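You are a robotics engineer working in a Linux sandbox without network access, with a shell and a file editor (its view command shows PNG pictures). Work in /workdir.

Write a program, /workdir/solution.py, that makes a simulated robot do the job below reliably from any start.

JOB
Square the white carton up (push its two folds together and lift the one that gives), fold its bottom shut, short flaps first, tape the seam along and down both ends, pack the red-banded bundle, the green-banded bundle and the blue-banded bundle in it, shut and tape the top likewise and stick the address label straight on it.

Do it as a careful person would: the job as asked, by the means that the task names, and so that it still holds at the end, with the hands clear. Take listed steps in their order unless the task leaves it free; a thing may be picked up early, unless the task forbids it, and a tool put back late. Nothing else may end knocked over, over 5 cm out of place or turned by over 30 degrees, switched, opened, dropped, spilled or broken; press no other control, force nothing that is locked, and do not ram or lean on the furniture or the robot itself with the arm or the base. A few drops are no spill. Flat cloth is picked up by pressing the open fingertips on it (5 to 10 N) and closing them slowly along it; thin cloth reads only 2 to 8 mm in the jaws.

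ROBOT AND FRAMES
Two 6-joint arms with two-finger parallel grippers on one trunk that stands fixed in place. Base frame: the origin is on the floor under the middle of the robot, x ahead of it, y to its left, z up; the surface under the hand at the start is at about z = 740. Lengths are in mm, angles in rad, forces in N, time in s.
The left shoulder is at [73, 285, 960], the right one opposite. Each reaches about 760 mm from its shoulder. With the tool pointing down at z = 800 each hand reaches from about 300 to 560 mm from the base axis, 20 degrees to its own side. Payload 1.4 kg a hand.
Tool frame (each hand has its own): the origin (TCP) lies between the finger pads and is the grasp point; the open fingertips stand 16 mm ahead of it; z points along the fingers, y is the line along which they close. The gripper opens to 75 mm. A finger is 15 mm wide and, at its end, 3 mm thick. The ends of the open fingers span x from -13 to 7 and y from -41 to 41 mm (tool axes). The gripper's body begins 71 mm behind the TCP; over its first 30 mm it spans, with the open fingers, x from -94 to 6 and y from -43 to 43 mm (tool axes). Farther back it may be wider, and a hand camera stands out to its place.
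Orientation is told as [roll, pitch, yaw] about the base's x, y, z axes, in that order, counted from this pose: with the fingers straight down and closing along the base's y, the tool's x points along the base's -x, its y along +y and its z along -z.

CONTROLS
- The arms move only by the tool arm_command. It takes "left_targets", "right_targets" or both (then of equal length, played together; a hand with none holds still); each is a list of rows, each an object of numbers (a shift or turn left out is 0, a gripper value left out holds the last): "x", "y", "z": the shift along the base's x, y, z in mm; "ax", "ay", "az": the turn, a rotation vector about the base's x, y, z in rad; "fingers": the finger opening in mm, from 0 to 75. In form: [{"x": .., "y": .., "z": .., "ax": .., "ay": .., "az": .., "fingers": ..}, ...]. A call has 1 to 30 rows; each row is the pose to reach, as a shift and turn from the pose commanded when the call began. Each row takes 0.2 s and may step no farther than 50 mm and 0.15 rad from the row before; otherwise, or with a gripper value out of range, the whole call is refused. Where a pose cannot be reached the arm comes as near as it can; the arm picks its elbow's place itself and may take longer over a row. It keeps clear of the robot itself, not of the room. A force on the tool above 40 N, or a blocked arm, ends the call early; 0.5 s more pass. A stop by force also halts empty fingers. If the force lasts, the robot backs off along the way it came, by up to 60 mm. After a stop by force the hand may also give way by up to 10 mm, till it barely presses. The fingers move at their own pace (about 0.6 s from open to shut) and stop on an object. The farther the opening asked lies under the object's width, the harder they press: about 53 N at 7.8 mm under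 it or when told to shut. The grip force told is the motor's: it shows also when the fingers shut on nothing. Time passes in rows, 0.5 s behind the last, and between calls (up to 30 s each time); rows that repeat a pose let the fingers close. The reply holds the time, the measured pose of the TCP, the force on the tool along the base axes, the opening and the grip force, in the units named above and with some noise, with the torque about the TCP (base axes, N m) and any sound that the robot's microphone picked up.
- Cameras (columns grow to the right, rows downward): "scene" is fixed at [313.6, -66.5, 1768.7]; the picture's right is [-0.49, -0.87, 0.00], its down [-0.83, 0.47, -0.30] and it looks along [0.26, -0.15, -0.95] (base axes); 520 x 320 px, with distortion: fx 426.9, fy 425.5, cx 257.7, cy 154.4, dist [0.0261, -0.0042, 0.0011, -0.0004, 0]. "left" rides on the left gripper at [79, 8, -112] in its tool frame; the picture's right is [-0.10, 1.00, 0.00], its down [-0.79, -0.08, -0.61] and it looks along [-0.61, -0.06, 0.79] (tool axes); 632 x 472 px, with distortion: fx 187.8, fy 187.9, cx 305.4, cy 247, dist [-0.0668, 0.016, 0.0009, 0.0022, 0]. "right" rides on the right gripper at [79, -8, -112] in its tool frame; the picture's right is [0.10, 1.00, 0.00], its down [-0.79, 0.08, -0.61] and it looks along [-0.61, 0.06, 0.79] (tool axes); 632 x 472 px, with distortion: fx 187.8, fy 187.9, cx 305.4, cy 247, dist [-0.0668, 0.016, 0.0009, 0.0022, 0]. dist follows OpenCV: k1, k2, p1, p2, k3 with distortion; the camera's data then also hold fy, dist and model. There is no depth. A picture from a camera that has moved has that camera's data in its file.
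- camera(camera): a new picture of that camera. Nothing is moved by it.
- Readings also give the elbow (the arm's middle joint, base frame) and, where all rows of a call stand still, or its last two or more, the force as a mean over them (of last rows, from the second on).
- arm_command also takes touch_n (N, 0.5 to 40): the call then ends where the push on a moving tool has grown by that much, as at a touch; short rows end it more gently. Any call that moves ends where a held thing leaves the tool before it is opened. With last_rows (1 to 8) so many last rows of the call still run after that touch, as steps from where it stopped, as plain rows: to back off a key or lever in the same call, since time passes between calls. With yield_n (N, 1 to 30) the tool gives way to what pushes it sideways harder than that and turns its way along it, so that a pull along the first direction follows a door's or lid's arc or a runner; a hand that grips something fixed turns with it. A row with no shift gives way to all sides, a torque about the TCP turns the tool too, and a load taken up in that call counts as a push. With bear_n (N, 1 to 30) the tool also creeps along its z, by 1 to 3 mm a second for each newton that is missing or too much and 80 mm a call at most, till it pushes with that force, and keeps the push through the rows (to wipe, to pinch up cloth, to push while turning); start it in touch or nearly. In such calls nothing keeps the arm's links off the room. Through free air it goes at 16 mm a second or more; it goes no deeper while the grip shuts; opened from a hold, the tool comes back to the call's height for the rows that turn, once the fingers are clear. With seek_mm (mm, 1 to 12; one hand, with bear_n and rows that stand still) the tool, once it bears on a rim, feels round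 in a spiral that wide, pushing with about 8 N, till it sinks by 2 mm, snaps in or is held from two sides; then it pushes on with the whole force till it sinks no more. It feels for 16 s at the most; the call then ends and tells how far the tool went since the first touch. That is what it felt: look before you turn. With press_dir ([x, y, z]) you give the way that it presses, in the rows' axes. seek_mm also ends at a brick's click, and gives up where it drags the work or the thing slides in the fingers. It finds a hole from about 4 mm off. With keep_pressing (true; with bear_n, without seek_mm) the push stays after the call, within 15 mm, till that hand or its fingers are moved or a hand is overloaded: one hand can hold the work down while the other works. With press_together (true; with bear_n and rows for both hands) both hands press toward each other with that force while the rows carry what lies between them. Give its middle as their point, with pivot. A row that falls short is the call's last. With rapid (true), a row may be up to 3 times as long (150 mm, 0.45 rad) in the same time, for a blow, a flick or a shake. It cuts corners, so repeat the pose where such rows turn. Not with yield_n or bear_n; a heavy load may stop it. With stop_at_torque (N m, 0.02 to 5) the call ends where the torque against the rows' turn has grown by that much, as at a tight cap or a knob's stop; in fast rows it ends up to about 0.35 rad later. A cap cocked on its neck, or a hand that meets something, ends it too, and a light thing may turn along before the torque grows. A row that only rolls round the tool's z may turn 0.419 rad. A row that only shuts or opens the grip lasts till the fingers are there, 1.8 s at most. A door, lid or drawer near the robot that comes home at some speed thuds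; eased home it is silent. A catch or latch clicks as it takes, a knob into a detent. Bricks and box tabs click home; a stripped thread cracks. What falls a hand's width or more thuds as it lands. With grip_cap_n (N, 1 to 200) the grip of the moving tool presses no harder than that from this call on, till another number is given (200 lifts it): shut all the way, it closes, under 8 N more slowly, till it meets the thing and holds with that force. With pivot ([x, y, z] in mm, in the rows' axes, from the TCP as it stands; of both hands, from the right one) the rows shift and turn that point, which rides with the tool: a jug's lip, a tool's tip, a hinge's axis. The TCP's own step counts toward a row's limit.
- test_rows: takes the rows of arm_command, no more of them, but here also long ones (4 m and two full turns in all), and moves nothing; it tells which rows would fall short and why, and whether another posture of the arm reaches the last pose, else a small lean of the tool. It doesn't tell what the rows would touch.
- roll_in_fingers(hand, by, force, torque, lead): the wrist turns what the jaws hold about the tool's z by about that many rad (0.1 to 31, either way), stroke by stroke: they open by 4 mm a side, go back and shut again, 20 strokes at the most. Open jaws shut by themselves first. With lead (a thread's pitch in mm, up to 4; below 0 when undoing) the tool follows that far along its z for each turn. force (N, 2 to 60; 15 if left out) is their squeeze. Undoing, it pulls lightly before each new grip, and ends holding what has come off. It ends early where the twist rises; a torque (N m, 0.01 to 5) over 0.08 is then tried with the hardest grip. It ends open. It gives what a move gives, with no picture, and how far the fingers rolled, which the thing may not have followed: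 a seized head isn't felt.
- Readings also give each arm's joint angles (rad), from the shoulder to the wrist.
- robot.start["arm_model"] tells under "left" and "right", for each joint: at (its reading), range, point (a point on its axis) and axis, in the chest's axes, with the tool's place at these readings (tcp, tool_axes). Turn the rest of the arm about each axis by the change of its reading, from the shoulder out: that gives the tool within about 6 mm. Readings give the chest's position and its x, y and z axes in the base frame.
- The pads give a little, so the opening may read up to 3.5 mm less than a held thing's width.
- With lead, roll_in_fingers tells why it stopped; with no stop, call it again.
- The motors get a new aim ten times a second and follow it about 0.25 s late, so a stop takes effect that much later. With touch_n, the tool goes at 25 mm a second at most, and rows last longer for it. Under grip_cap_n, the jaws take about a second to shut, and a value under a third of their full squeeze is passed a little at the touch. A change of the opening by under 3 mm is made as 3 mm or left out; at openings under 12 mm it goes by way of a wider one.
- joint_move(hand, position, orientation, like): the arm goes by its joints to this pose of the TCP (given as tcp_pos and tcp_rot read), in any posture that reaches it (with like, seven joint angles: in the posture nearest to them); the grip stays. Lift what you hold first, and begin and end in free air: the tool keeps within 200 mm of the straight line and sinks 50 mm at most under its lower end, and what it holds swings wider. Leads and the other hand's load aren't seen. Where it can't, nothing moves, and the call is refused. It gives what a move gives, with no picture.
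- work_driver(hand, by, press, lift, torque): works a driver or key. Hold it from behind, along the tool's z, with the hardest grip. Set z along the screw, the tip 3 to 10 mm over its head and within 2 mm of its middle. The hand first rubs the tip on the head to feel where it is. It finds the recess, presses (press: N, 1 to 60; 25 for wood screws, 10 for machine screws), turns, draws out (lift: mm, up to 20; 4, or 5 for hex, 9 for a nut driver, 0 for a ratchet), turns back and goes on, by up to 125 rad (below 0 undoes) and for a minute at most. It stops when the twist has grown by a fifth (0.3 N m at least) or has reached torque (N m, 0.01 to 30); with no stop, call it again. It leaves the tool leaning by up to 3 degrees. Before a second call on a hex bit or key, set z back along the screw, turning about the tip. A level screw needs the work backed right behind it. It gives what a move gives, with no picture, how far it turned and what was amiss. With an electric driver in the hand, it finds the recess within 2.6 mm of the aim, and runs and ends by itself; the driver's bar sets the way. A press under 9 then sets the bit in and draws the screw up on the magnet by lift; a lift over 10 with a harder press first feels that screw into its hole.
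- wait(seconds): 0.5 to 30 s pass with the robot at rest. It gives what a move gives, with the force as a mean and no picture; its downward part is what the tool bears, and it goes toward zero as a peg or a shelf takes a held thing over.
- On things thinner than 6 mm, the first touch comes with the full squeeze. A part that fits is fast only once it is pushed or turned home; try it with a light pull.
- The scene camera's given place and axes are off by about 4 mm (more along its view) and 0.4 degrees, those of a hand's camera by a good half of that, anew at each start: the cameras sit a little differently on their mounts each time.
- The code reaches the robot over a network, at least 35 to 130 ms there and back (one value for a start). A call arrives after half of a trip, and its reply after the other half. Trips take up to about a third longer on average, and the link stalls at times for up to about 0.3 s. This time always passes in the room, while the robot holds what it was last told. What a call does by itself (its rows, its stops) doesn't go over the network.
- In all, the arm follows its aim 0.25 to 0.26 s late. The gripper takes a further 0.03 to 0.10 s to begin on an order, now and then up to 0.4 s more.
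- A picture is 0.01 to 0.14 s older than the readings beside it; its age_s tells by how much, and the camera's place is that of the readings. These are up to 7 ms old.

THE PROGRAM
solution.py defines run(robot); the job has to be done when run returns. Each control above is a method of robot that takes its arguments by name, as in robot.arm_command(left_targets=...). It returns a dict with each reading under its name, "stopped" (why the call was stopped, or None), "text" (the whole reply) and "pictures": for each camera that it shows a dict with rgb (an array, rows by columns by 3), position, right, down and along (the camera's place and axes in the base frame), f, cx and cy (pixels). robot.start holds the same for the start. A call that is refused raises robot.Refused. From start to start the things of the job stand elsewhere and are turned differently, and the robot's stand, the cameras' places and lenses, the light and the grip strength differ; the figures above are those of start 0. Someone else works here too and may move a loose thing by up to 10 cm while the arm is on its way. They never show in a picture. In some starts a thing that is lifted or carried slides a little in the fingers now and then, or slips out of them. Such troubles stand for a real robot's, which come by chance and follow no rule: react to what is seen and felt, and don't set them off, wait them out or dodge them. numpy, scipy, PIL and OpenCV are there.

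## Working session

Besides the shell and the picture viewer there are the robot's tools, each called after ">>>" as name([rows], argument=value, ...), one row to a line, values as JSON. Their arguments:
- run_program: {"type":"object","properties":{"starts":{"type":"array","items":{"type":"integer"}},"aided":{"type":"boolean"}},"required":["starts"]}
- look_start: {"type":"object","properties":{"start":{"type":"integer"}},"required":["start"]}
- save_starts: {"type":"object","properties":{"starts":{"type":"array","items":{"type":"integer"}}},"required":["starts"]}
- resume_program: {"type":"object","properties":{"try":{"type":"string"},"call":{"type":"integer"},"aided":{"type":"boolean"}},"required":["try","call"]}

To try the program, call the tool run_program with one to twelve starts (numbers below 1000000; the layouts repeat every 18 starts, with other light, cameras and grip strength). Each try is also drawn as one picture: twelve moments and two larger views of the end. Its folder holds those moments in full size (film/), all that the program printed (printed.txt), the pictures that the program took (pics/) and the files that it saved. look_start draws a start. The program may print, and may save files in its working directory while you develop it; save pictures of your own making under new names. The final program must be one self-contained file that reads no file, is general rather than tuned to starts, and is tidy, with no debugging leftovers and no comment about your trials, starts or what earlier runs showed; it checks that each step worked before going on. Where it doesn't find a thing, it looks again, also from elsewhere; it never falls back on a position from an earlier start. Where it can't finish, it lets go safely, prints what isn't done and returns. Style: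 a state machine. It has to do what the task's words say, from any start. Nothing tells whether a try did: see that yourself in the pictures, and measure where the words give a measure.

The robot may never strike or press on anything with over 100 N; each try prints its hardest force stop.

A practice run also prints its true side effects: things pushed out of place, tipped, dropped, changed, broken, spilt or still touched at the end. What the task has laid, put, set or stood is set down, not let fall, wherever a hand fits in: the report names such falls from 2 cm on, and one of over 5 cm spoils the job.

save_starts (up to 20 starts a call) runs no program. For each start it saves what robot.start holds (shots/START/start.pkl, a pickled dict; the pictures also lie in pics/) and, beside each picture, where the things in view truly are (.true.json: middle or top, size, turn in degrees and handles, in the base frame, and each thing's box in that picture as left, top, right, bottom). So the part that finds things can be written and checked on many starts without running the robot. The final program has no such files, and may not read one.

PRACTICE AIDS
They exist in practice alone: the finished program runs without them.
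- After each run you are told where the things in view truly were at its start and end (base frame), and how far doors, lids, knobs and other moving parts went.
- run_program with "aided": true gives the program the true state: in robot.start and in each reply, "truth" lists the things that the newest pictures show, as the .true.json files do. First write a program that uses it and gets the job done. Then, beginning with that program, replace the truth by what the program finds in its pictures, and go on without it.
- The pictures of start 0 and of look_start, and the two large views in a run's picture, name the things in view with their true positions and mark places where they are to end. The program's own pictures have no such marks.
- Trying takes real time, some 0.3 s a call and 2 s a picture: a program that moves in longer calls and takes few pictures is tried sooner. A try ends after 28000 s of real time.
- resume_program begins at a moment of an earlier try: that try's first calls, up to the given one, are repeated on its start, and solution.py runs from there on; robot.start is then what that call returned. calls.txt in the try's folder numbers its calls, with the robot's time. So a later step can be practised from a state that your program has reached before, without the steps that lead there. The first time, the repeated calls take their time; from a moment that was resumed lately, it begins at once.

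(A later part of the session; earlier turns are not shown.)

```bash
cd /workdir && cat src/a_core.py src/b_body.py
```

```text
import math
from collections import Counter

import cv2
import numpy as np
from scipy.ndimage import map_coordinates, uniform_filter
from scipy.spatial.transform import Rotation

X, Y, Z = np.eye(3)
TABLE = 740.0
DEG = math.pi / 180


class Failed(Exception):
    """A step could not be done."""


# ---------------------------------------------------------------- geometry

def norm(v):
    return np.linalg.norm(v, axis=-1)


def unit(v):
    v = np.asarray(v, float)
    return v / norm(v)[..., None]


def turn(v):
    """Rotation matrix of a rotation vector (or of an array of them)."""
    return Rotation.from_rotvec(np.asarray(v, float)).as_matrix()


def turn_of(R):
    return Rotation.from_matrix(R).as_rotvec()


def about(axis, angle):
    """Rotation matrices about one unit axis."""
    K = np.array([[0, -axis[2], axis[1]], [axis[2], 0, -axis[0]], [-axis[1], axis[0], 0]], float)
    angle = np.asarray(angle, float)[..., None, None]
    return np.eye(3) + np.sin(angle) * K + (1 - np.cos(angle)) * (K @ K)


def wrap(angle):
    return (angle + math.pi) % (2 * math.pi) - math.pi


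def axes(z, x=None, y=None):
    """Rotation matrix with this z axis and, as nearly as can be, this x or y axis."""
    z = unit(z)
    if x is None:
        x = np.cross(y, z)
    x = unit(x - z * np.dot(x, z))
    return np.column_stack([x, np.cross(z, x), z])


class Pose:
    """A rigid placement; p and R may carry leading array dimensions."""

    def __init__(self, p=(0, 0, 0), R=np.eye(3)):
        self.p, self.R = np.array(p, float), np.array(R, float)
        if self.p.shape != self.R.shape[:-1]:
            self.p = self.p + np.zeros(self.R.shape[:-1])
            self.R = self.R + np.zeros(self.p.shape + (3,))

    def __matmul__(self, other):
        return Pose(self.p + (self.R @ other.p[..., None])[..., 0], self.R @ other.R)

    def __add__(self, shift):
        return Pose(self.p + shift, self.R)

    def __getitem__(self, index):
        return Pose(self.p[index], self.R[index])

    def inverse(self):
        back = np.swapaxes(self.R, -1, -2)
        return Pose(-(back @ self.p[..., None])[..., 0], back)

    def at(self, points):
        """Points of this frame in the outer frame."""
        points = np.asarray(points, float)
        if points.ndim == 1:
            return self.R @ points + self.p
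        return points @ np.swapaxes(self.R, -1, -2) + self.p[..., None, :]

    def local(self, points):
        return (np.asarray(points, float) - self.p) @ self.R

    def nudged(self, change):
        """Shifted by change[:3] and turned by change[3:] (degrees), both in its own axes."""
        return self @ Pose(change[:3], turn(np.asarray(change[3:6]) * DEG))

    def toward(self, other, part):
        return Pose(self.p + part * (other.p - self.p), turn(part * turn_of(other.R @ self.R.T)) @ self.R)

    def gap(self, other):
        return norm(other.p - self.p), norm(turn_of(other.R @ self.R.T))


def stack(poses):
    return Pose([pose.p for pose in poses], [pose.R for pose in poses])


def join(*arrays):
    return Pose(np.concatenate([poses.p for poses in arrays]), np.concatenate([poses.R for poses in arrays]))


def placed(spot, R, point):
    """The pose in orientation R (or an array of them) that puts a point of its own on a spot."""
    return Pose(spot - R @ np.asarray(point, float), R)


def grid(*values):
    """Every combination of the values, one to a row."""
    return np.stack(np.meshgrid(*values, indexing='ij'), -1).reshape(-1, len(values)).astype(float)


def span(reach, step):
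    """Values about a step apart, from -reach to reach."""
    return np.linspace(-reach, reach, 2 * round(reach / step) + 1)


def slid(pose, change):
    """A pose shifted along the base's x and y and turned about the upright (degrees); or an array of such."""
    change = np.asarray(change, float)
    return Pose(pose.p + change[..., :3] * [1, 1, 0], about(Z, change[..., 2] * DEG) @ pose.R)


def flat_pose(x, y, yaw, z=TABLE):
    return Pose([x, y, z], about(Z, yaw))


def yaw_of(pose):
    return math.atan2(pose.R[1, 0], pose.R[0, 0])


class Block:
    """An oriented box that the arms keep clear of."""

    def __init__(self, pose, size):
        self.pose, self.half = pose, np.asarray(size, float) / 2

    def distance(self, points):
        d = np.abs(self.pose.local(points)) - self.half
        return norm(np.maximum(d, 0)) + np.minimum(d.max(-1), 0)

    def hides(self, eye, points):
        """Which of the points lie behind the block, seen from the eye."""
        origin, way = self.pose.local(eye), (points - eye) @ self.pose.R + 1e-9
        a, b = (-self.half - origin) / way, (self.half - origin) / way
        enter, leave = np.minimum(a, b).max(-1), np.maximum(a, b).min(-1)
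        return (enter < leave) & (leave > 0) & (enter < 1 - 5 / norm(way))


def block(pose, low, high):
    low, high = np.array(low, float), np.array(high, float)
    return Block(pose @ Pose((low + high) / 2), high - low)


def solve(residual, x, prior, scale, rounds=5):
    """Robust least squares; prior holds each unknown's spread about zero. Gives them and their doubt."""
    x, prior = np.array(x, float), np.asarray(prior, float)
    for k in range(rounds):
        r = residual(x)
        if k % 3 == 0:
            J = np.array([(residual(x + 0.01 * e) - r) / 0.01 for e in np.eye(len(x))]).T
        width = scale * max(1.0, 2.0 ** (rounds - 3 - k))
        weight = 1 / (width ** 2 + r ** 2)
        H = J.T @ (J * weight[:, None]) + np.diag(prior ** -2.0)
        x -= np.linalg.solve(H, J.T @ (weight * r) + x / prior ** 2)
    return x, np.sqrt(np.diag(np.linalg.inv(H)))


# ---------------------------------------------------------------- arm model

LOW = np.array([-2.583, -1.536, 0.035, -1.536, 0.035, -2.059])
HIGH = np.array([3.019, 2.059, 3.054, 1.536, 3.107, 2.059])
STIFFNESS = np.array([80, 80, 80, 10, 10, 10.0])               # N m per rad, of the joint servos
FLEX = np.array([0.08, 0.08, 0.03, 0.35, 0.35, 0.35]) * DEG    # rad per N m, unseen by the encoders
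PLAY = np.array([0, 0, 0, 0.13, 0.13, 0]) * DEG
UPPER_ARM, FOREARM, ELBOW_BEND = 264.0, math.hypot(245, 60), math.atan2(60, 245)
WRIST_TO_TOOL = np.array([44.0, 0, 166.3])
LINK_RADII = (42, 42, 52, 48, 44, 40, 40, 42, 42, 33, 34)       # balls in the upper arm, the forearm and the wrist
LINKS = len(LINK_RADII)
TIP = np.array([0, 0, 16.0])
READ_UPRIGHT = np.diag([-1.0, 1.0, -1.0])
TILTS = turn(sorted((tilt for tilt in grid(*[span(18, 3) * DEG] * 3) if norm(tilt) < 20 * DEG), key=norm))


def hand_balls(opening):
    """The gripper and its camera as balls (x, y, z, radius) in the tool frame."""
    balls = []
    for side in (1, -1):
        for z, xs, r in ((14, (-6, 4), 2), (5, (-13, -4, 4), 3), (-7, (-22, -9, 3), 4.5), (-21, (-32, -15, 1), 7),
                         (-37, (-46, -24, -2), 10), (-58, (-80, -55, -30, -5), 14)):
            balls += [(x, side * (opening / 2 + r), z, r) for x in xs]
        balls += [(x, side * 26, -86, 19) for x in (-77, -44, -11)]
    balls += [(x, 0, -86, 19) for x in (-77, -11)] + [(-44, 0, z, 35) for z in (-120, -155, -190)]
    balls += [(10, 0, -125, 14), (40, 0, -125, 14), (82, -9, -120, 24), (82, 9, -120, 24)]
    return np.array(balls, float)


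class Arm:
    """One arm: its kinematics, what was last read from it, and how far these readings are off."""

    def __init__(self, name):
        self.name, self.side = name, 1 if name == 'left' else -1
        self.base = np.array([60.0, 300.0 * self.side, 960.0])
        self.tool_axes = np.array([[1.0, 0, 0], [0, 0, -self.side], [0, self.side, 0]])
        self.errors = np.zeros(15)      # joint zeros (deg), base shift (mm), camera mount (mm, deg)
        self.fingers = 75.0
        self.hold()
        self.trim = np.zeros(6)
        self.q = self.read = self.sent = self.aim = self.force = self.opening = self.squeeze = self.mount = None

    def hold(self, grip=None, balls=(), weight=0.0):
        """Notes what the hand holds: the tool's pose in its frame, balls that fill it, and its weight."""
        self.load, self.held = np.reshape(balls, (-1, 4)).astype(float), 0.0 if grip is None else self.opening
        self.weight = (0.0, TIP)
        if grip is not None:
            self.load[:, :3] = grip.local(self.load[:, :3])
            self.weight = (weight, grip.local(0 * X))

    def chain(self, q):
        """Tool pose, joint places and joint axes for joint angles (or an array of them)."""
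        q = np.asarray(q, float)
        R0 = about(Z, -self.side * q[..., 0])
        R1, R2, R3 = (R0 @ about(Y, q[..., 1:k].sum(-1)) for k in (2, 3, 4))
        R4 = R3 @ about(-self.side * X, q[..., 4])
        R = R4 @ about(Y, q[..., 5]) @ self.tool_axes
        shoulder = self.base + 20 * R0[..., 0]
        elbow = shoulder + UPPER_ARM * R1[..., 2]
        wrist = elbow + R2 @ np.array([-60.0, 0, 245])
        cross = wrist + 74 * R3[..., 2]
        places = np.stack([shoulder - 20 * R0[..., 0], shoulder, elbow, wrist, cross, cross], -2)
        ways = np.stack([-self.side * R0[..., 2], R0[..., 1], R0[..., 1], R0[..., 1],
                         -self.side * R3[..., 0], R4[..., 1]], -2)
        return Pose(cross + R @ WRIST_TO_TOOL, R), places, ways

    def tool(self, q):
        return self.chain(q)[0]

    @staticmethod
    def outreach(q):
        """How far the wrist's crossing lies in front of the arm's first axis; 0 for an elbow near straight."""
        upper, fore = q[..., 1], q[..., 1] + q[..., 2] - ELBOW_BEND
        out = 20 + UPPER_ARM * np.sin(upper) + FOREARM * np.sin(fore) + 74 * np.sin(q[..., 1:4].sum(-1))
        return out * (fore - upper > 0.2)

    def joints(self, pose):
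        """Joint angles for a tool pose (or an array of them), and their least room to a limit."""
        d = pose.p - pose.R @ WRIST_TO_TOOL - self.base
        heading = np.arctan2(d[..., 1], d[..., 0])
        R = about(Z, -heading) @ pose.R
        q4 = np.arccos(np.clip(-self.side * R[..., 1, 2], -1, 1))
        pitch = np.arctan2(R[..., 0, 2], R[..., 2, 2])
        roll = about(-self.side * X, -q4) @ about(Y, -pitch) @ R @ self.tool_axes.T
        out = np.hypot(d[..., 0], d[..., 1]) - 20 - 74 * np.sin(pitch)
        up = d[..., 2] - 74 * np.cos(pitch)
        c = (out ** 2 + up ** 2 - UPPER_ARM ** 2 - FOREARM ** 2) / (2 * UPPER_ARM * FOREARM)
        bend = np.arccos(np.clip(c, -1, 1))
        q1 = np.arctan2(out, up) - np.arctan2(FOREARM * np.sin(bend), UPPER_ARM + FOREARM * np.cos(bend))
        q2 = bend + ELBOW_BEND
        q = np.stack([-self.side * heading, q1, q2, wrap(pitch - q1 - q2), q4,
                      np.arctan2(roll[..., 0, 2], roll[..., 0, 0])], -1)
        room = np.minimum(np.minimum(q - LOW, HIGH - q).min(-1), bend - 0.25 - 3 * np.maximum(c - 1, 0))
        return q, room

    def torques(self, q, force, point):
        """Joint torques (N m) that a force at a point of the tool gives."""
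        tool, places, ways = self.chain(q)
        levers = tool.at(point)[..., None, :] - places
        return (ways * np.cross(levers, np.asarray(force)[..., None, :])).sum(-1) / 1000

    def give(self, q, torque):
        """How far the command has to lie off the tool for these torques."""
        return norm(self.tool(q + torque / STIFFNESS).p - self.tool(q).p)

    def sag(self, q, outside=0.0):
        """How far the links bend beyond the encoders, under their weight and outside torques."""
        tool, places, ways = self.chain(q)
        masses = ((1.24, (places[1] + places[2]) / 2), (0.85, (places[2] + places[3]) / 2),
                  (0.46, 0.3 * places[3] + 0.7 * places[4]), (0.35, tool.at([-44, 0, -160])),
                  (0.6, tool.at([-35, 0, -90])))
        torque = np.zeros(6) + outside
        for k, (mass, centre) in enumerate(masses):
            torque[:k + 2] += (ways * np.cross(centre - places, -9.81e-3 * mass * Z)).sum(-1)[:k + 2]
        return FLEX * torque + PLAY * np.tanh(torque / 0.05)

    def order(self, q, torque=0.0):
        """The joint command that holds the arm at q, carries its load and exerts these torques."""
        torque = torque + self.torques(q, self.weight[0] * Z, self.weight[1])
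        return q - self.sag(q, -torque) + torque / STIFFNESS + self.trim

    def row(self, pose, fingers):
        """A row of arm_command that leads to a pose."""
        values = np.r_[pose.p - self.sent.p, turn_of(pose.R @ self.sent.R.T)]
        row = dict(zip(('x', 'y', 'z', 'ax', 'ay', 'az'), map(float, values)))
        if fingers is not None:
            row['fingers'] = self.fingers = float(fingers)
        return row

    def bent(self):
        """The joints as read, with the bending that the present load gives."""
        strain = self.q - self.joints(self.sent)[0]
        strain -= np.clip(strain, -0.7 * DEG, 0.7 * DEG)
        return self.q + self.sag(self.q, strain * STIFFNESS)

    def true_pose(self, bent=None, errors=None):
        bent = self.bent() if bent is None else bent
        errors = self.errors if errors is None else errors
        return self.tool(bent + errors[:6] * DEG) + errors[6:9]

    def reach(self, pose):
        """The readings at which the tool truly stands at this pose, and their room to the limits."""
        q, room = self.joints(pose + -self.errors[6:9])
        q = q - self.errors[:6] * DEG
        return q, np.minimum(room, np.minimum(q - LOW, HIGH - q).min(-1))

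    def attainable(self, pose, point=TIP):
        """A pose, tilted about a point of the tool as little as it takes to be within reach."""
        if self.reach(pose)[1] > -0.015:
            return pose
        poses = placed(pose.at(point), TILTS @ pose.R, point)
        fit = self.reach(poses)[1] > 0
        if not fit.any():
            raise Failed(f'the {self.name} arm cannot reach {np.round(pose.p)}')
        return poses[fit.argmax()]

    def balls(self, q, opening=None, load=None, as_read=False):
        """Centres and radii of balls that fill the arm and its load, for readings q."""
        errors = self.errors * (not as_read)
        tool, places, ways = self.chain(np.asarray(q) + errors[:6] * DEG)
        hand = np.vstack([hand_balls(self.fingers if opening is None else opening),
                          self.load if load is None else load])
        links = [places[..., a, :] * (1 - t) + places[..., a + 1, :] * t
                 for a, t in ((1, 0.45), (1, 0.7), (1, 1), (2, 0.25), (2, 0.5), (2, 0.75), (3, 0.6))]
        links += [places[..., a, :] + self.side * far * ways[..., a, :] for a, far in ((3, 22), (3, -22), (4, 48), (4, 70))]
        centres = np.concatenate([np.stack(links, -2), tool.at(hand[:, :3])], -2) + errors[6:9]
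        return centres, np.r_[LINK_RADII, hand[:, 3]]


# ---------------------------------------------------------------- moving

SHELF_TOP = 856.0
SHELF = block(Pose(), (-130, -432, 815), (163, 432, SHELF_TOP))
FEET = [block(Pose(), (10, y - 45, SHELF_TOP), (125, y + 45, 930)) for y in (-300, 300)]
MAST = block(Pose(), (-125, -62, SHELF_TOP), (-16, 62, 1800))
< truncated lines 350-376 >
... 2 * centres @ spots.T
    gaps = np.sqrt(np.maximum(squares, 0)) - np.resize(padded(others[1]), len(spots)) - padded(radii)[:, None]
    return gaps.min((-1, -2))


class Step:
    """Where the tool is to be, the force that it is to exert at a point of it, and the opening."""

    def __init__(self, pose, push=None, fingers=None, point=TIP):
        self.pose, self.push, self.fingers, self.point = pose, push, fingers, point


def lag(arm):
    """How far the working point of a tool stands off its aim."""
    return arm.true_pose().at(arm.aim.point) - arm.aim.pose.at(arm.aim.point)


class Body:
    """Both arms, moved in terms of where the tools truly are."""

    def __init__(self, robot):
        self.robot = robot
        self.left, self.right = Arm('left'), Arm('right')
        self.arms = (self.left, self.right)
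        self.things = {}
        self.random = np.random.default_rng(1)
        self.note(robot.start)
        for arm in self.arms:
            arm.fingers = min(arm.opening, 75.0)
            self.rebase(arm)

    def other(self, arm):
        return self.right if arm is self.left else self.left

    def note(self, reply):
        for arm in self.arms:
            if arm.name + '_tcp_pos' in reply:
                R = Rotation.from_euler('xyz', reply[arm.name + '_tcp_rot']).as_matrix() @ READ_UPRIGHT
                arm.read = Pose(reply[arm.name + '_tcp_pos'], R)
                arm.q = arm.joints(arm.read)[0]
                arm.force = np.array(reply[arm.name + '_contact_force'], float)
                arm.opening, arm.squeeze = reply[arm.name + '_opening'], reply[arm.name + '_grasp_force']
        return reply

    def rebase(self, arm):
        """Takes the pose as read for the commanded one, as the robot does after a stop."""
        arm.sent, arm.trim = arm.read, np.zeros(6)
        arm.aim = Step(arm.true_pose())

    def command(self, arm, step):
        """The joint command that brings about a step."""
        q = arm.reach(step.pose)[0]
        torque = np.zeros(6) if step.push is None else arm.torques(q, step.push, step.point)
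        behind = 0 if arm.aim.push is None else np.clip(-lag(arm) @ unit(arm.aim.push + 1e-9), 0, 15)
        return arm.order(q, torque / max(arm.give(q, torque) / (MOST_GIVE - behind), 1))

    def play(self, paths, **options):
        """Sends rows of (joint command, opening), 30 to a call. Gives the reason of a stop, or None."""
        rows = {arm: [(arm.sent, None)] for arm in paths}
        for k in range(max(map(len, paths.values()))):
            aims = {arm: path[min(k, len(path) - 1)] for arm, path in paths.items()}
            legs = {arm: (rows[arm][-1][0], arm.tool(np.clip(q, LOW, HIGH))) for arm, (q, _) in aims.items()}
            count = max(1, math.ceil(max(np.max(np.divide(a.gap(b), (49, 0.147))) for a, b in legs.values())))
            for arm, (a, b) in legs.items():
                rows[arm] += [(a.toward(b, (n + 1) / count), aims[arm][1]) for n in range(count)]
        for first in range(1, len(rows[arm]), 30):
            targets = {}
            for arm, own in rows.items():
                targets[arm.name + '_targets'] = [arm.row(*aim) for aim in own[first:first + 30]]
                arm.sent = own[first:first + 30][-1][0]
            reply = self.note(self.robot.arm_command(**targets, **options))
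            stopped = reply['stopped'] or next((key for key in reply if 'out of reach' in key), None)
            if stopped:
                for arm in paths:
                    self.rebase(arm)
            for arm in paths:
                if arm.opening < 0.7 * arm.held:
                    arm.hold()
                    raise Failed(f'something has slipped from the {arm.name} hand')
            if stopped:
                return stopped
        return None

    def follow(self, steps, speed=120.0, **options):
        """Takes one or both tools along straight lines through their steps, in time with each other."""
        steps = {arm: [Step(arm.attainable(step.pose, step.point), step.push, step.fingers, step.point) for step in own]
                 for arm, own in steps.items()}
        paths = {arm: [] for arm in steps}
        before = {arm: (arm.aim.pose, arm.joints(arm.sent)[0]) for arm in steps}
        for k in range(max(map(len, steps.values()))):
            legs, count = {}, 1
            for arm, own in steps.items():
                step = own[min(k, len(own) - 1)]
                (start, q0), q1 = before[arm], self.command(arm, step)
                legs[arm] = (start, step, q0 - arm.reach(start)[0], q1 - arm.reach(step.pose)[0])
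                for mm, rad in (start.gap(step.pose), arm.tool(q0).gap(arm.tool(q1))):
                    count = max(count, math.ceil(max(mm, 200 * rad) / min(0.2 * speed, 40)),
                                math.ceil(rad / 0.12))
                strain = norm(arm.tool(q1).p - step.pose.p) - norm(arm.tool(q0).p - start.p)
                count = max(count, math.ceil(strain / 6))
                before[arm] = (step.pose, q1)
            for arm, (start, step, extra0, extra1) in legs.items():
                for part in np.arange(1, count + 1) / count:
                    q = arm.reach(start.toward(step.pose, part))[0]
                    paths[arm].append((q + extra0 + part * (extra1 - extra0), step.fingers))
        for arm, own in steps.items():
            arm.aim = own[-1]
        stopped = self.play(paths, **options)
        if stopped and 'touch_n' not in options:
            raise Failed('a move was cut short: ' + stopped)
        return stopped

    def move(self, arm, pose, fingers=None, push=None, point=TIP, speed=120.0, **options):
        return self.follow({arm: [Step(pose, push, fingers, point)]}, speed, **options)

    def shift(self, arm, by, **options):
        return self.move(arm, arm.aim.pose + by, **options)

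    def grip(self, arm, fingers, **options):
        """Opens or shuts the fingers where they are, and gives the opening reached."""
        if fingers > 0:
            arm.hold()
        self.play({arm: [(arm.joints(arm.sent)[0], fingers)] * 2}, **options)
        return arm.opening

    def settle(self, arm, within=0.8, tries=3):
        """Works off what joint friction leaves between the aim and the tool, in free air."""
        for _ in range(tries):
            now = arm.true_pose()
            if norm(now.at(TIP) - arm.aim.pose.at(TIP)) < within:
                break
            arm.trim = np.clip(arm.trim + arm.reach(arm.aim.pose)[0] - arm.reach(now)[0], -0.04, 0.04)
            self.follow({arm: [arm.aim]})

    # ------------------------------------------------------------ finding a way

    @staticmethod
    def body_room(arm, q, opening=None, load=None):
        """The least distance of the arm at readings q from the trunk and from its own upper links."""
        centres, radii = arm.balls(q, opening, load, as_read=True)
        least = (SHELF.distance(centres[..., 3:, :]) - radii[3:] + 7 * (radii[3:] < 8)).min(-1)
        for part in (MAST, *FEET):
            least = np.minimum(least, (part.distance(centres[..., 6:, :]) - radii[6:]).min(-1) - 4)
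        own = norm(centres[..., LINKS:, None, :] - centres[..., None, :5, :]) - radii[LINKS:, None] - (70, 70, 52, 28, 24)
        shoulder = norm(centres[..., LINKS:, :] - arm.base) - radii[LINKS:] - 75
        return np.minimum(least, np.minimum(own.min((-1, -2)), shoulder.min(-1)))

    def clearance(self, arm, q, opening=None, load=None, ignore=(), other_q=None, touching=False):
        """The least distance of the arm at readings q from the table, the things and the robot."""
        centres, radii = arm.balls(q, opening, load)
        if touching:
            radii[LINKS:LINKS + len(NEAR_TIP)] -= NEAR_TIP
        least = np.minimum((centres[..., 2] - radii).min(-1) - TABLE, self.body_room(arm, q, opening, load))
        for name, thing in self.things.items():
            if not name.startswith(tuple(ignore)):
                least = np.minimum(least, (thing.distance(centres) - radii).min(-1))
        if 'arm' not in ignore:
            other = self.other(arm)
            places = [other.q, other.joints(other.sent)[0]] if other_q is None else other_q
            least = np.minimum(least, apart((centres, radii), other.balls(places)))
        return least

    def rate(self, arm, poses, push=None, point=TIP, **options):
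        """Scores an array of poses by their room to the joint limits and to things; below 0 is unfit."""
        q, room = arm.reach(poses)
        score = np.minimum(room / 0.15, 1)
        fit = room > 0
        if fit.any():
            parts = np.array_split(q[fit], fit.sum() // 300 + 1)
            free = np.concatenate([self.clearance(arm, part, **options) for part in parts])
            if push is not None:
                sent = q[fit] + arm.torques(q[fit], np.broadcast_to(push, poses.p.shape)[fit], point) / STIFFNESS
                free = np.minimum(free, self.body_room(arm, sent, options.get('opening')))
            score[fit] = np.minimum(score[fit], free / 20)
        return score

    @staticmethod
    def sequence(scores, turns=TURNS, stiff=0.5):
        """The numbers of the orientations, one for each array of scores, that score best and differ least."""
        fit = [np.flatnonzero(score > max(score.max() - 0.6, -0.5)) for score in scores]
        if not all(map(len, fit)):
            raise Failed('no posture fits')
        cost, came = (1 - scores[0][fit[0]]) ** 2, []
        for score, before, now in zip(scores[1:], fit, fit[1:]):
            apart = (3 - turns[now].reshape(-1, 9) @ turns[before].reshape(-1, 9).T)    # about the angle squared
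            total = cost + stiff * apart * (1 + 4 * apart)
            came.append(total.argmin(1))
            cost = total.min(1) + (1 - score[now]) ** 2
        path = [int(cost.argmin())]
        for back in came[::-1]:
            path.append(back[path[-1]])
        chosen = [among[k] for among, k in zip(fit, path[::-1])]
        return chosen, min(score[k] for score, k in zip(scores, chosen))

    def way(self, arm, goal, margin, ignore, barred):
        """Corners of a free path in joint space from the arm's aim to the goal, shunning barred postures."""
        start = arm.reach(arm.aim.pose)[0]
        ends = np.array([start, goal])
        at_ends = np.minimum(self.clearance(arm, ends, ignore=ignore) - 1, margin)
        lever = np.array([550, 550, 420, 260, 190, 120])
        least_out = min(arm.outreach(ends).min() - 20, 110)

        def free(a, b):
            q = np.linspace(a, b, int(np.abs(b - a) @ lever / 14) + 2)
            away = norm((q[:, None] - ends) * lever)
            need = np.minimum(margin, (at_ends + 0.12 * away).min(-1))
            if any((norm((q - one) * lever) < np.minimum(away.min(-1), 110)).any() for one in barred):
                return False
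            return (arm.outreach(q) >= least_out).all() and all(
                (self.clearance(arm, q[k::4], ignore=ignore) >= need[k::4]).all() for k in range(min(4, len(q))))

        if free(start, goal):
            return [start, goal]
        trees = [[(start, None)], [(goal, None)]]
        for tree, end in zip(trees, ends):
            tool = arm.tool(end)
            for retreat in (Z, -tool.R[:, 2], unit(Z - tool.R[:, 2] + 1e-6)):
                parent = 0
                for q, room in zip(*arm.joints(stack([tool + far * retreat for far in (40, 80, 130)]))):
                    if room < 0 or not free(tree[parent][0], q):
                        break
                    tree.append((q, parent))
                    parent = len(tree) - 1
        for k in range(1500):
            spread = 0.25 + k / 500
            target = np.clip(start + self.random.random() * (goal - start) + self.random.normal(0, spread, 6),
                             LOW + 0.05, HIGH - 0.05)
            target[0] = np.clip(target[0], ends[:, 0].min() - 0.5, ends[:, 0].max() + 0.5)
            joined = []
            for tree in (trees if k % 2 else trees[::-1]):
                near = int(norm((np.array([node[0] for node in tree]) - target) * lever).argmin())
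                if not joined:
                    target = tree[near][0] + (target - tree[near][0]) * min(
                        1.0, self.random.uniform(40, 200) / norm((target - tree[near][0]) * lever))
                if not free(tree[near][0], target):
                    break
                tree.append((target, near))
                joined.append(tree)
            if len(joined) == 2:
                halves = []
                for tree in trees:
                    index, half = len(tree) - 1, []
                    while index is not None:
                        half.append(tree[index][0])
                        index = tree[index][1]
                    halves.append(half)
                path = halves[0][::-1] + halves[1][1:]
                for _ in range(40):
                    i, j = sorted(self.random.integers(0, len(path) - 1, 2))
                    a, b = (path[n] + self.random.random() * (path[n + 1] - path[n]) for n in (i, j))
                    if i < j and free(a, b):
                        path[i + 1:j + 1] = [a, b]
                return path
        raise Failed(f'no free way for the {arm.name} arm')

    def travel(self, arm, pose, fingers=None, margin=18.0, ignore=(), pace=1.0):
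        """Goes to a pose through free air, around whatever is known to be in the way."""
        pose, barred = arm.attainable(pose), []
        goal = arm.reach(pose)[0]
        for _ in range(3):
            corners = self.way(arm, goal, margin + 12 * len(barred), ignore, barred)
            dense = np.vstack([np.linspace(a, b, int(np.abs(b - a).max() / 0.004) + 2)
                               for a, b in zip(corners, corners[1:])])
            if not self.run_along(arm, dense, fingers, pace):
                arm.aim = Step(pose)
                return
            barred.append(arm.q)
            reached = int(norm(dense - arm.q).argmin())
            self.run_along(arm, dense[max(reached - 45, 0):reached + 1][::-1], None, pace)
        raise Failed(f'the {arm.name} arm is stopped on its way')

    def run_along(self, arm, dense, fingers, pace):
        """Plays a densely given path in joint space, easing in and out."""
        tools = arm.tool(np.vstack([dense[:1], dense]))
        angles = norm(turn_of(tools.R[1:] @ np.swapaxes(tools.R[:-1], -1, -2)))
        rows = np.cumsum(np.maximum(norm(np.diff(tools.p, axis=0)) / ROW_MM, angles / ROW_RAD)) / pace
        marks = np.linspace(0, rows[-1], math.ceil(rows[-1]) + 1)
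        marks = np.r_[marks[min(1, len(marks) - 1)] / 2, marks[1:-1], max(rows[-1] - 0.2, 0), rows[-1]]
        arm.trim, arm.aim = np.zeros(6), Step(arm.true_pose(dense[-1]))
        path = [dense[min(np.searchsorted(rows, mark), len(dense) - 1)] for mark in np.sort(marks)]
        return self.play({arm: [(arm.order(q), fingers) for q in path]})
```

```bash
cd /workdir && sed -n 1,45p src/b_body.py; cat src/c_see.py
```

```text
# ---------------------------------------------------------------- moving

SHELF_TOP = 856.0
SHELF = block(Pose(), (-130, -432, 815), (163, 432, SHELF_TOP))
FEET = [block(Pose(), (10, y - 45, SHELF_TOP), (125, y + 45, 930)) for y in (-300, 300)]
MAST = block(Pose(), (-125, -62, SHELF_TOP), (-16, 62, 1800))
ROW_MM, ROW_RAD = 46.0, 0.135
MOST_GIVE = 101.0       # an arm whose command lies much farther off counts as blocked
NO_LOAD = np.zeros((0, 4))
NEAR_TIP = np.clip(20 + 0.3 * hand_balls(0)[:, 2], 0, None)     # room that the fingers need not keep at work


def all_turns(directions=200, rolls=12):
    """Orientations spread evenly over all that there are."""
    k = np.arange(directions) + 0.5
    up, around = 1 - 2 * k / directions, k * math.pi * (3 - math.sqrt(5))
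    ring = np.sqrt(1 - up ** 2)
    frames = np.array([axes(z, x=X) for z in np.column_stack([ring * np.cos(around), ring * np.sin(around), up])])
    return (frames[:, None] @ about(Z, np.arange(rolls) * 2 * math.pi / rolls)).reshape(-1, 3, 3)


TURNS = all_turns()


def padded(radii):
    """The radii of an arm's balls with the room that the robot keeps between its arms' links."""
    return radii + np.where(radii >= 35, 24, np.where(radii >= 19, 14, 4))


def apart(balls, others):
    """The room between an arm's balls, for each of its postures, and the other's in any of theirs."""
    (centres, radii), spots = balls, others[0].reshape(-1, 3)
    squares = (centres ** 2).sum(-1)[..., None] + (spots ** 2).sum(-1) - 2 * centres @ spots.T
    gaps = np.sqrt(np.maximum(squares, 0)) - np.resize(padded(others[1]), len(spots)) - padded(radii)[:, None]
    return gaps.min((-1, -2))


class Step:
    """Where the tool is to be, the force that it is to exert at a point of it, and the opening."""

    def __init__(self, pose, push=None, fingers=None, point=TIP):
        self.pose, self.push, self.fingers, self.point = pose, push, fingers, point



# ---------------------------------------------------------------- seeing

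def whiteness(rgb):
    return rgb.min(-1) / 80


def hues(rgb):
    """How much redder, and how much bluer, than green each pixel is."""
    logs = np.log(rgb + 10)
    return logs[..., 0] - logs[..., 1], logs[..., 2] - logs[..., 1]


def unlettered(values):
    """Fills in the thin white lettering on a coloured ground."""
    return cv2.morphologyEx(values, cv2.MORPH_CLOSE, np.ones((5, 5)))


def redness(rgb):
    red, blue = hues(rgb)
    return unlettered(np.maximum(red + 0.35 * np.minimum(blue, 0), 0.15))


def greenness(rgb):
    red, blue = hues(rgb)
    return unlettered(1.5 * np.maximum(-red - np.maximum(blue, 0), -0.1))


def blueness(rgb):
    return unlettered(np.maximum(-warmth(rgb), -0.2))


def warmth(rgb):
    red, blue = hues(rgb)
    return red - blue


def middle(values):
    """The median of those values that are known; NaN if there are too few."""
    values = np.ravel(values)
    return np.median(values[np.isfinite(values)]) if np.isfinite(values).sum() > 2 else np.nan


def mount_of(arm, picture):
    """The camera's pose in the tool frame."""
    return arm.read.inverse() @ Pose(picture['position'], axes(picture['along'], x=np.array(picture['right'])))


class Shot:
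    """A picture from a hand's camera, freed of its distortion, with the robot itself blanked out."""

    def __init__(self, body, arm, picture):
        self.arm, self.bent, self.mount, self.layers = arm, arm.bent(), mount_of(arm, picture), {}
        lens = np.array([[picture['f'], 0, picture['cx']], [0, picture['fy'], picture['cy']], [0, 0, 1]])
        self.lens = lens + [[0, 0, 24], [0, 0, 16], [0, 0, 0]]
        height, width = picture['rgb'].shape[:2]
        self.size = (width + 48, height + 32)
        u, v = cv2.initUndistortRectifyMap(lens, np.array(picture['dist'], float), None, self.lens, self.size,
                                           cv2.CV_32FC1)
        self.rgb = cv2.remap(picture['rgb'], u, v, cv2.INTER_CUBIC, borderMode=cv2.BORDER_REPLICATE)
        self.blank = (u < 2) | (u > width - 3) | (v < 2) | (v > height - 3) | self.robot_in_view(body)
        self.blank[[0, -1]] = self.blank[:, [0, -1]] = True

    def robot_in_view(self, body):
        camera = self.camera()
        rows, columns = (np.arange(1.5, n, 4) for n in self.size[::-1])
        rays = unit(grid(rows, columns, [1])[:, [1, 0, 2]] @ np.linalg.inv(self.lens).T)
        covered = np.zeros(len(rays), bool)
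        for arm in body.arms:
            centres, radii = arm.balls(arm.q, arm.opening)
            centres, radii = camera.local(centres), radii + (4 if arm is self.arm else 10)
            apart = norm(centres)
            far = apart > radii + 26
            covered |= (rays @ centres[far].T > np.sqrt(apart[far] ** 2 - radii[far] ** 2)).any(-1)
        return cv2.resize(covered.reshape(len(rows), -1).astype(np.uint8), self.size) > 0

    def camera(self, errors=None):
        errors = self.arm.errors if errors is None else errors
        return (self.arm.true_pose(self.bent, errors) @ self.mount).nudged(errors[9:])

    def pixels(self, local):
        """Pixels of points in the camera's frame; those behind it come out far outside the picture."""
        depth = np.maximum(local[..., 2:], 1e-3)
        return local[..., :2] / depth * np.diag(self.lens)[:2] + self.lens[:2, 2]

    def layer(self, colour, blur):
        """A measure of colour at each pixel; NaN where the picture is blank."""
        if (colour, blur) not in self.layers:
            values = colour(cv2.GaussianBlur(self.rgb.astype(np.float32), (0, 0), 0.6))
            self.layers[colour, blur] = np.where(self.blank, np.nan, cv2.GaussianBlur(values, (0, 0), blur or 0.1))
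        return self.layers[colour, blur]

    def pick(self, colour, pixels, blur=1):
        u, v = (np.clip(pixels[..., k] + 0.5, 0, self.size[k] - 1).astype(np.int32) for k in (0, 1))
        return self.layer(colour, blur)[v, u]

    def colour_at(self, colour, points, blocks=()):
        """The colour at which points show; NaN where they are hidden."""
        camera = self.camera()
        values = self.pick(colour, self.pixels(camera.local(points)))
        for thing in (SHELF, *blocks):
            values[thing.hides(camera.p, points)] = np.nan
        return values

    def trace(self, outline, camera):
        """Where the points of an outline show, and the outward normals of their edges in the picture."""
        at, ahead, beside = (self.pixels(camera.local(outline.points + d)) for d in (0, outline.along, outline.out))
        normal = unit((ahead - at)[:, ::-1] * [1, -1] + 1e-9)
        return at, normal * np.sign(((beside - at) * normal).sum(-1))[:, None]

    def edges(self, outline, camera, radius, blocks=()):
        """Seeks the steepest fall of colour across an outline, within a radius in pixels.

        Gives the numbers of the points for which one is found, its pixels and normals, and how many were in view.
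        """
        at, normal = self.trace(outline, camera)
        shown = outline.faces(camera.p) & np.isfinite(self.pick(outline.colour, at, 0))
        for thing in (SHELF, *blocks):
            shown &= ~thing.hides(camera.p, outline.points)
        index, steps = np.flatnonzero(shown), span(radius + 0.75, 0.25)
        line = at[index, None] + steps[:, None] * normal[index, None]
        values = map_coordinates(self.layer(outline.colour, 0), [line[..., 1], line[..., 0]], order=1, cval=np.nan)
        fall, steps = np.nan_to_num(values[:, :-6] - values[:, 6:]), steps[3:-3]
        peak, top = fall.argmax(1), fall.max(1)
        weight = np.clip(fall - 0.7 * top[:, None], 0, None) * (np.abs(steps - steps[peak][:, None]) < 2)
        found = at[index] + ((weight * steps).sum(1) / (weight.sum(1) + 1e-9))[:, None] * normal[index]
        good = (top > 0.14) & (peak > 0) & (peak < len(steps) - 1)
        return index[good], found[good], normal[index[good]], len(index)


class Outline:
    """Points on the edges at which a colour falls off.

    Each comes with the way along its edge, the way out of its face, that face's normal, and the normal of
    a like face across the edge (or zero), which has to be turned away for the edge to show.
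    """

    def __init__(self, colour, rows):
        self.colour, self.rows = colour, np.reshape(rows, (-1, 5, 3))
        self.points, self.along, self.out, self.face, self.across = self.rows.transpose(1, 0, 2)

    def __add__(self, other):
        return Outline(self.colour, np.vstack([self.rows, other.rows]))

    def __getitem__(self, index):
        return Outline(self.colour, self.rows[index])

    def at(self, pose):
        rows = self.rows @ pose.R.T
        rows[:, 0] += pose.p
        return Outline(self.colour, rows)

    def beside(self, normal):
        """The same edges with a like face of this normal across them."""
        rows = self.rows.copy()
        rows[:, 4] = normal
        return Outline(self.colour, rows)

    def faces(self, eye):
        """Which points are turned so that they show from an eye (or an array of eyes)."""
        return ((eye @ self.face.T > (self.points * self.face).sum(-1))
                & (eye @ self.across.T <= (self.points * self.across).sum(-1)))


def edge(a, b, out, face=Z, across=(0, 0, 0), spacing=5.0):
    """The rows of an outline for one straight edge."""
    a, b = np.array(a, float), np.array(b, float)
    count = max(1, round(norm(b - a) / spacing) - 1)
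    return [(a + (b - a) * (k + 1) / (count + 1), unit(b - a), out, face, across) for k in range(count)]


def rectangle(low, high, z, spacing=5.0):
    """The rows of an outline for a level rectangle."""
    (x0, y0), (x1, y1) = low, high
    return [row for a, b, out in (((x0, y0), (x1, y0), -Y), ((x1, y0), (x1, y1), X), ((x1, y1), (x0, y1), Y),
                                  ((x0, y1), (x0, y0), -X)) for row in edge((*a, z), (*b, z), out, spacing=spacing)]


def support(shots, outline, poses, gap):
    """How much the colour falls across an outline, from a gap inside to a gap outside, at each of the poses."""
    total = np.zeros(len(poses.p))
    pairs = np.vstack([outline.points - gap * outline.out, outline.points + gap * outline.out])
    for shot in shots:
        seen = shot.camera().inverse() @ poses
        blur = int(np.clip(0.6 * gap * shot.lens[0, 0] / np.median(norm(seen.at(pairs.mean(0)))), 1, 5))
        for part in np.array_split(np.arange(len(total)), len(total) * len(pairs) // 200000 + 1):
            inner, outer = np.split(shot.pick(outline.colour, shot.pixels(seen[part].at(pairs)), blur), 2, -1)
            shown = outline.faces(seen[part].inverse().p)
            total[part] += np.nansum(np.clip(inner - outer, -0.4, 0.7) * shown, -1)
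    return total


def search(shots, outline, pose, reach, swing, step, pull=0.0):
    """The pose with the most support for an outline, within a reach (x, y) and a swing (degrees) of a first one.

    Pull is the support that the square of the distance from the first one costs.
    """
    per_mm = 1.3 / DEG / norm(outline.points[:, :2]).max()
    changes = grid(*(span(r, step) for r in np.broadcast_to(reach, 2)), span(swing, step * per_mm))
    thinned = outline[np.unique(np.linspace(0, len(outline.points) - 1, max(40, 2000000 // len(changes))).astype(int))]
    scores = support(shots, thinned, slid(pose, changes), 0.8 * step) - pull * norm(changes[:, :2]) ** 2
    while step > 2.5:
        step /= 2
        near = grid(*[(-step, 0, step)] * 3) * [1, 1, per_mm * (swing > 0)]
        changes = np.unique(np.round((changes[np.argsort(-scores)[:16], None] + near).reshape(-1, 3), 3), axis=0)
        scores = support(shots, outline, slid(pose, changes), max(step, 2.5)) - pull * norm(changes[:, :2]) ** 2
    return slid(pose, changes[scores.argmax()])


def fit(shots, model, spread, blocks=(), radii=(5, 3, 2)):
    """Fits the unknowns of a model, which gives an outline for them, to the edges in pictures.

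    Gives the unknowns, their doubt, and the part of the outline in view that lies on an edge.
    """
    x, cameras = np.zeros(len(spread)), [shot.camera() for shot in shots]
    for radius in radii:
        outline = model(x)
        marks = [shot.edges(outline, camera, radius, blocks) for shot, camera in zip(shots, cameras)]

        def misfit(unknowns):
            points = model(unknowns).points
            return np.concatenate([((shot.pixels(camera.local(points[index])) - found) * normal).sum(-1)
                                   for shot, camera, (index, found, normal, _) in zip(shots, cameras, marks)])

        x, doubt = solve(misfit, x, spread, max(0.6, radius / 5), 4)
    return x, doubt, (np.abs(misfit(x)) < 1.3).sum() / max(sum(mark[3] for mark in marks), 20)


def locate(shots, outline, pose, reach, swing, step, blocks=(), rise=0.01):
    """Seeks a rigid thing that lies level. Gives its pose and how much of it was found, 0 if too little.

    Rise is the doubt about its height, as the arm that carries the camera sees it.
    """
    pose = search(shots, outline, pose, reach, swing, step)
    x, doubt, part = fit(shots, lambda x: outline.at(slid(pose, x[:3]) + x[3] * Z), (8, 8, 6, rise), blocks)
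    return slid(pose, x[:3]) + x[3] * Z, part * (doubt[:3].max() < 2 + rise / 3)


def locate_held(shot, outline, hold, doubt):
    """The tool's pose in the frame of a thing that may have slid, and tipped by some degrees, in the fingers."""
    tool, own = shot.arm.true_pose(shot.bent), outline.at(hold.inverse())
    changes, found = grid(span(24, 3), [0], span(15, 3), span(4 * doubt, 4)), []
    slips = Pose(changes[:, :3], about(Y, changes[:, 3] * DEG))
    scores = support([shot], own, tool @ slips, 2.5) * (1 - norm(changes) / 150)
    for slip in [slips[k] for k in np.argsort(-scores)[:3]] + [Pose()]:
        x, _, part = fit([shot], lambda x: own.at(tool @ slip.nudged(x)), (4, 0.7, 2 * doubt, 0.2, doubt, 0.4),
                         radii=(8, 5, 3, 2))
        found.append((part - norm(slip.nudged(x).p) / 200, hold @ slip.nudged(x).inverse()))
    part, seen = max(found, key=lambda one: one[0])
    return seen if part > 0.4 else hold


def sighting(shot, outline):
    """Lays an outline on a picture whose camera may be some degrees off; gives the edges found, or None."""
    camera = shot.camera()
    change = grid([0], [0], [0], span(7.2, 1.2), span(7.2, 1.2), span(5, 2.5))
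    turned = Pose(camera.p, camera.R @ turn(change[:, 3:] * DEG))
    change = change[support([shot], outline[::2], camera @ turned.inverse(), 5).argmax()]
    for radius in (8, 5, 3, 2):
        index, found, normal, shown = shot.edges(outline, camera.nudged(change), radius)
        if len(index) < max(40, 0.45 * shown):
            return None

        def misfit(x):
            return ((shot.pixels(camera.nudged(x).local(outline.points[index])) - found) * normal).sum(-1)

        change = solve(misfit, change, [15] * 3 + [4] * 3, max(0.4, radius / 6), 4)[0]
    return (shot, index, found, normal) if np.median(np.abs(misfit(change))) < 0.5 else None


def calibrate(sightings, outline, pose):
    """Finds the errors of the arms, and the pose of a thing on the table, from its outline in many pictures."""
    arms = list({shot.arm: None for shot, *_ in sightings})

    def misfit(x):
        points, parts = slid(pose, x[:3]).at(outline.points), []
        for shot, index, found, normal in sightings:
            camera = shot.camera(x[3:].reshape(-1, 15)[arms.index(shot.arm)])
            parts.append(((shot.pixels(camera.local(points[index[::2]])) - found[::2]) * normal[::2]).sum(-1))
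        return np.concatenate(parts)

    spread = np.array([40, 40, 8] + ([1.5] * 6 + [12, 4, 2] + [2.5] * 3 + [0.2] * 3) * len(arms)) / 1.5
    x = solve(misfit, np.zeros(len(spread)), spread, 0.4, 9)[0]
    for arm, errors in zip(arms, x[3:].reshape(-1, 15)):
        arm.errors = errors
    return slid(pose, x[:3]), np.median(np.abs(misfit(x)))
```

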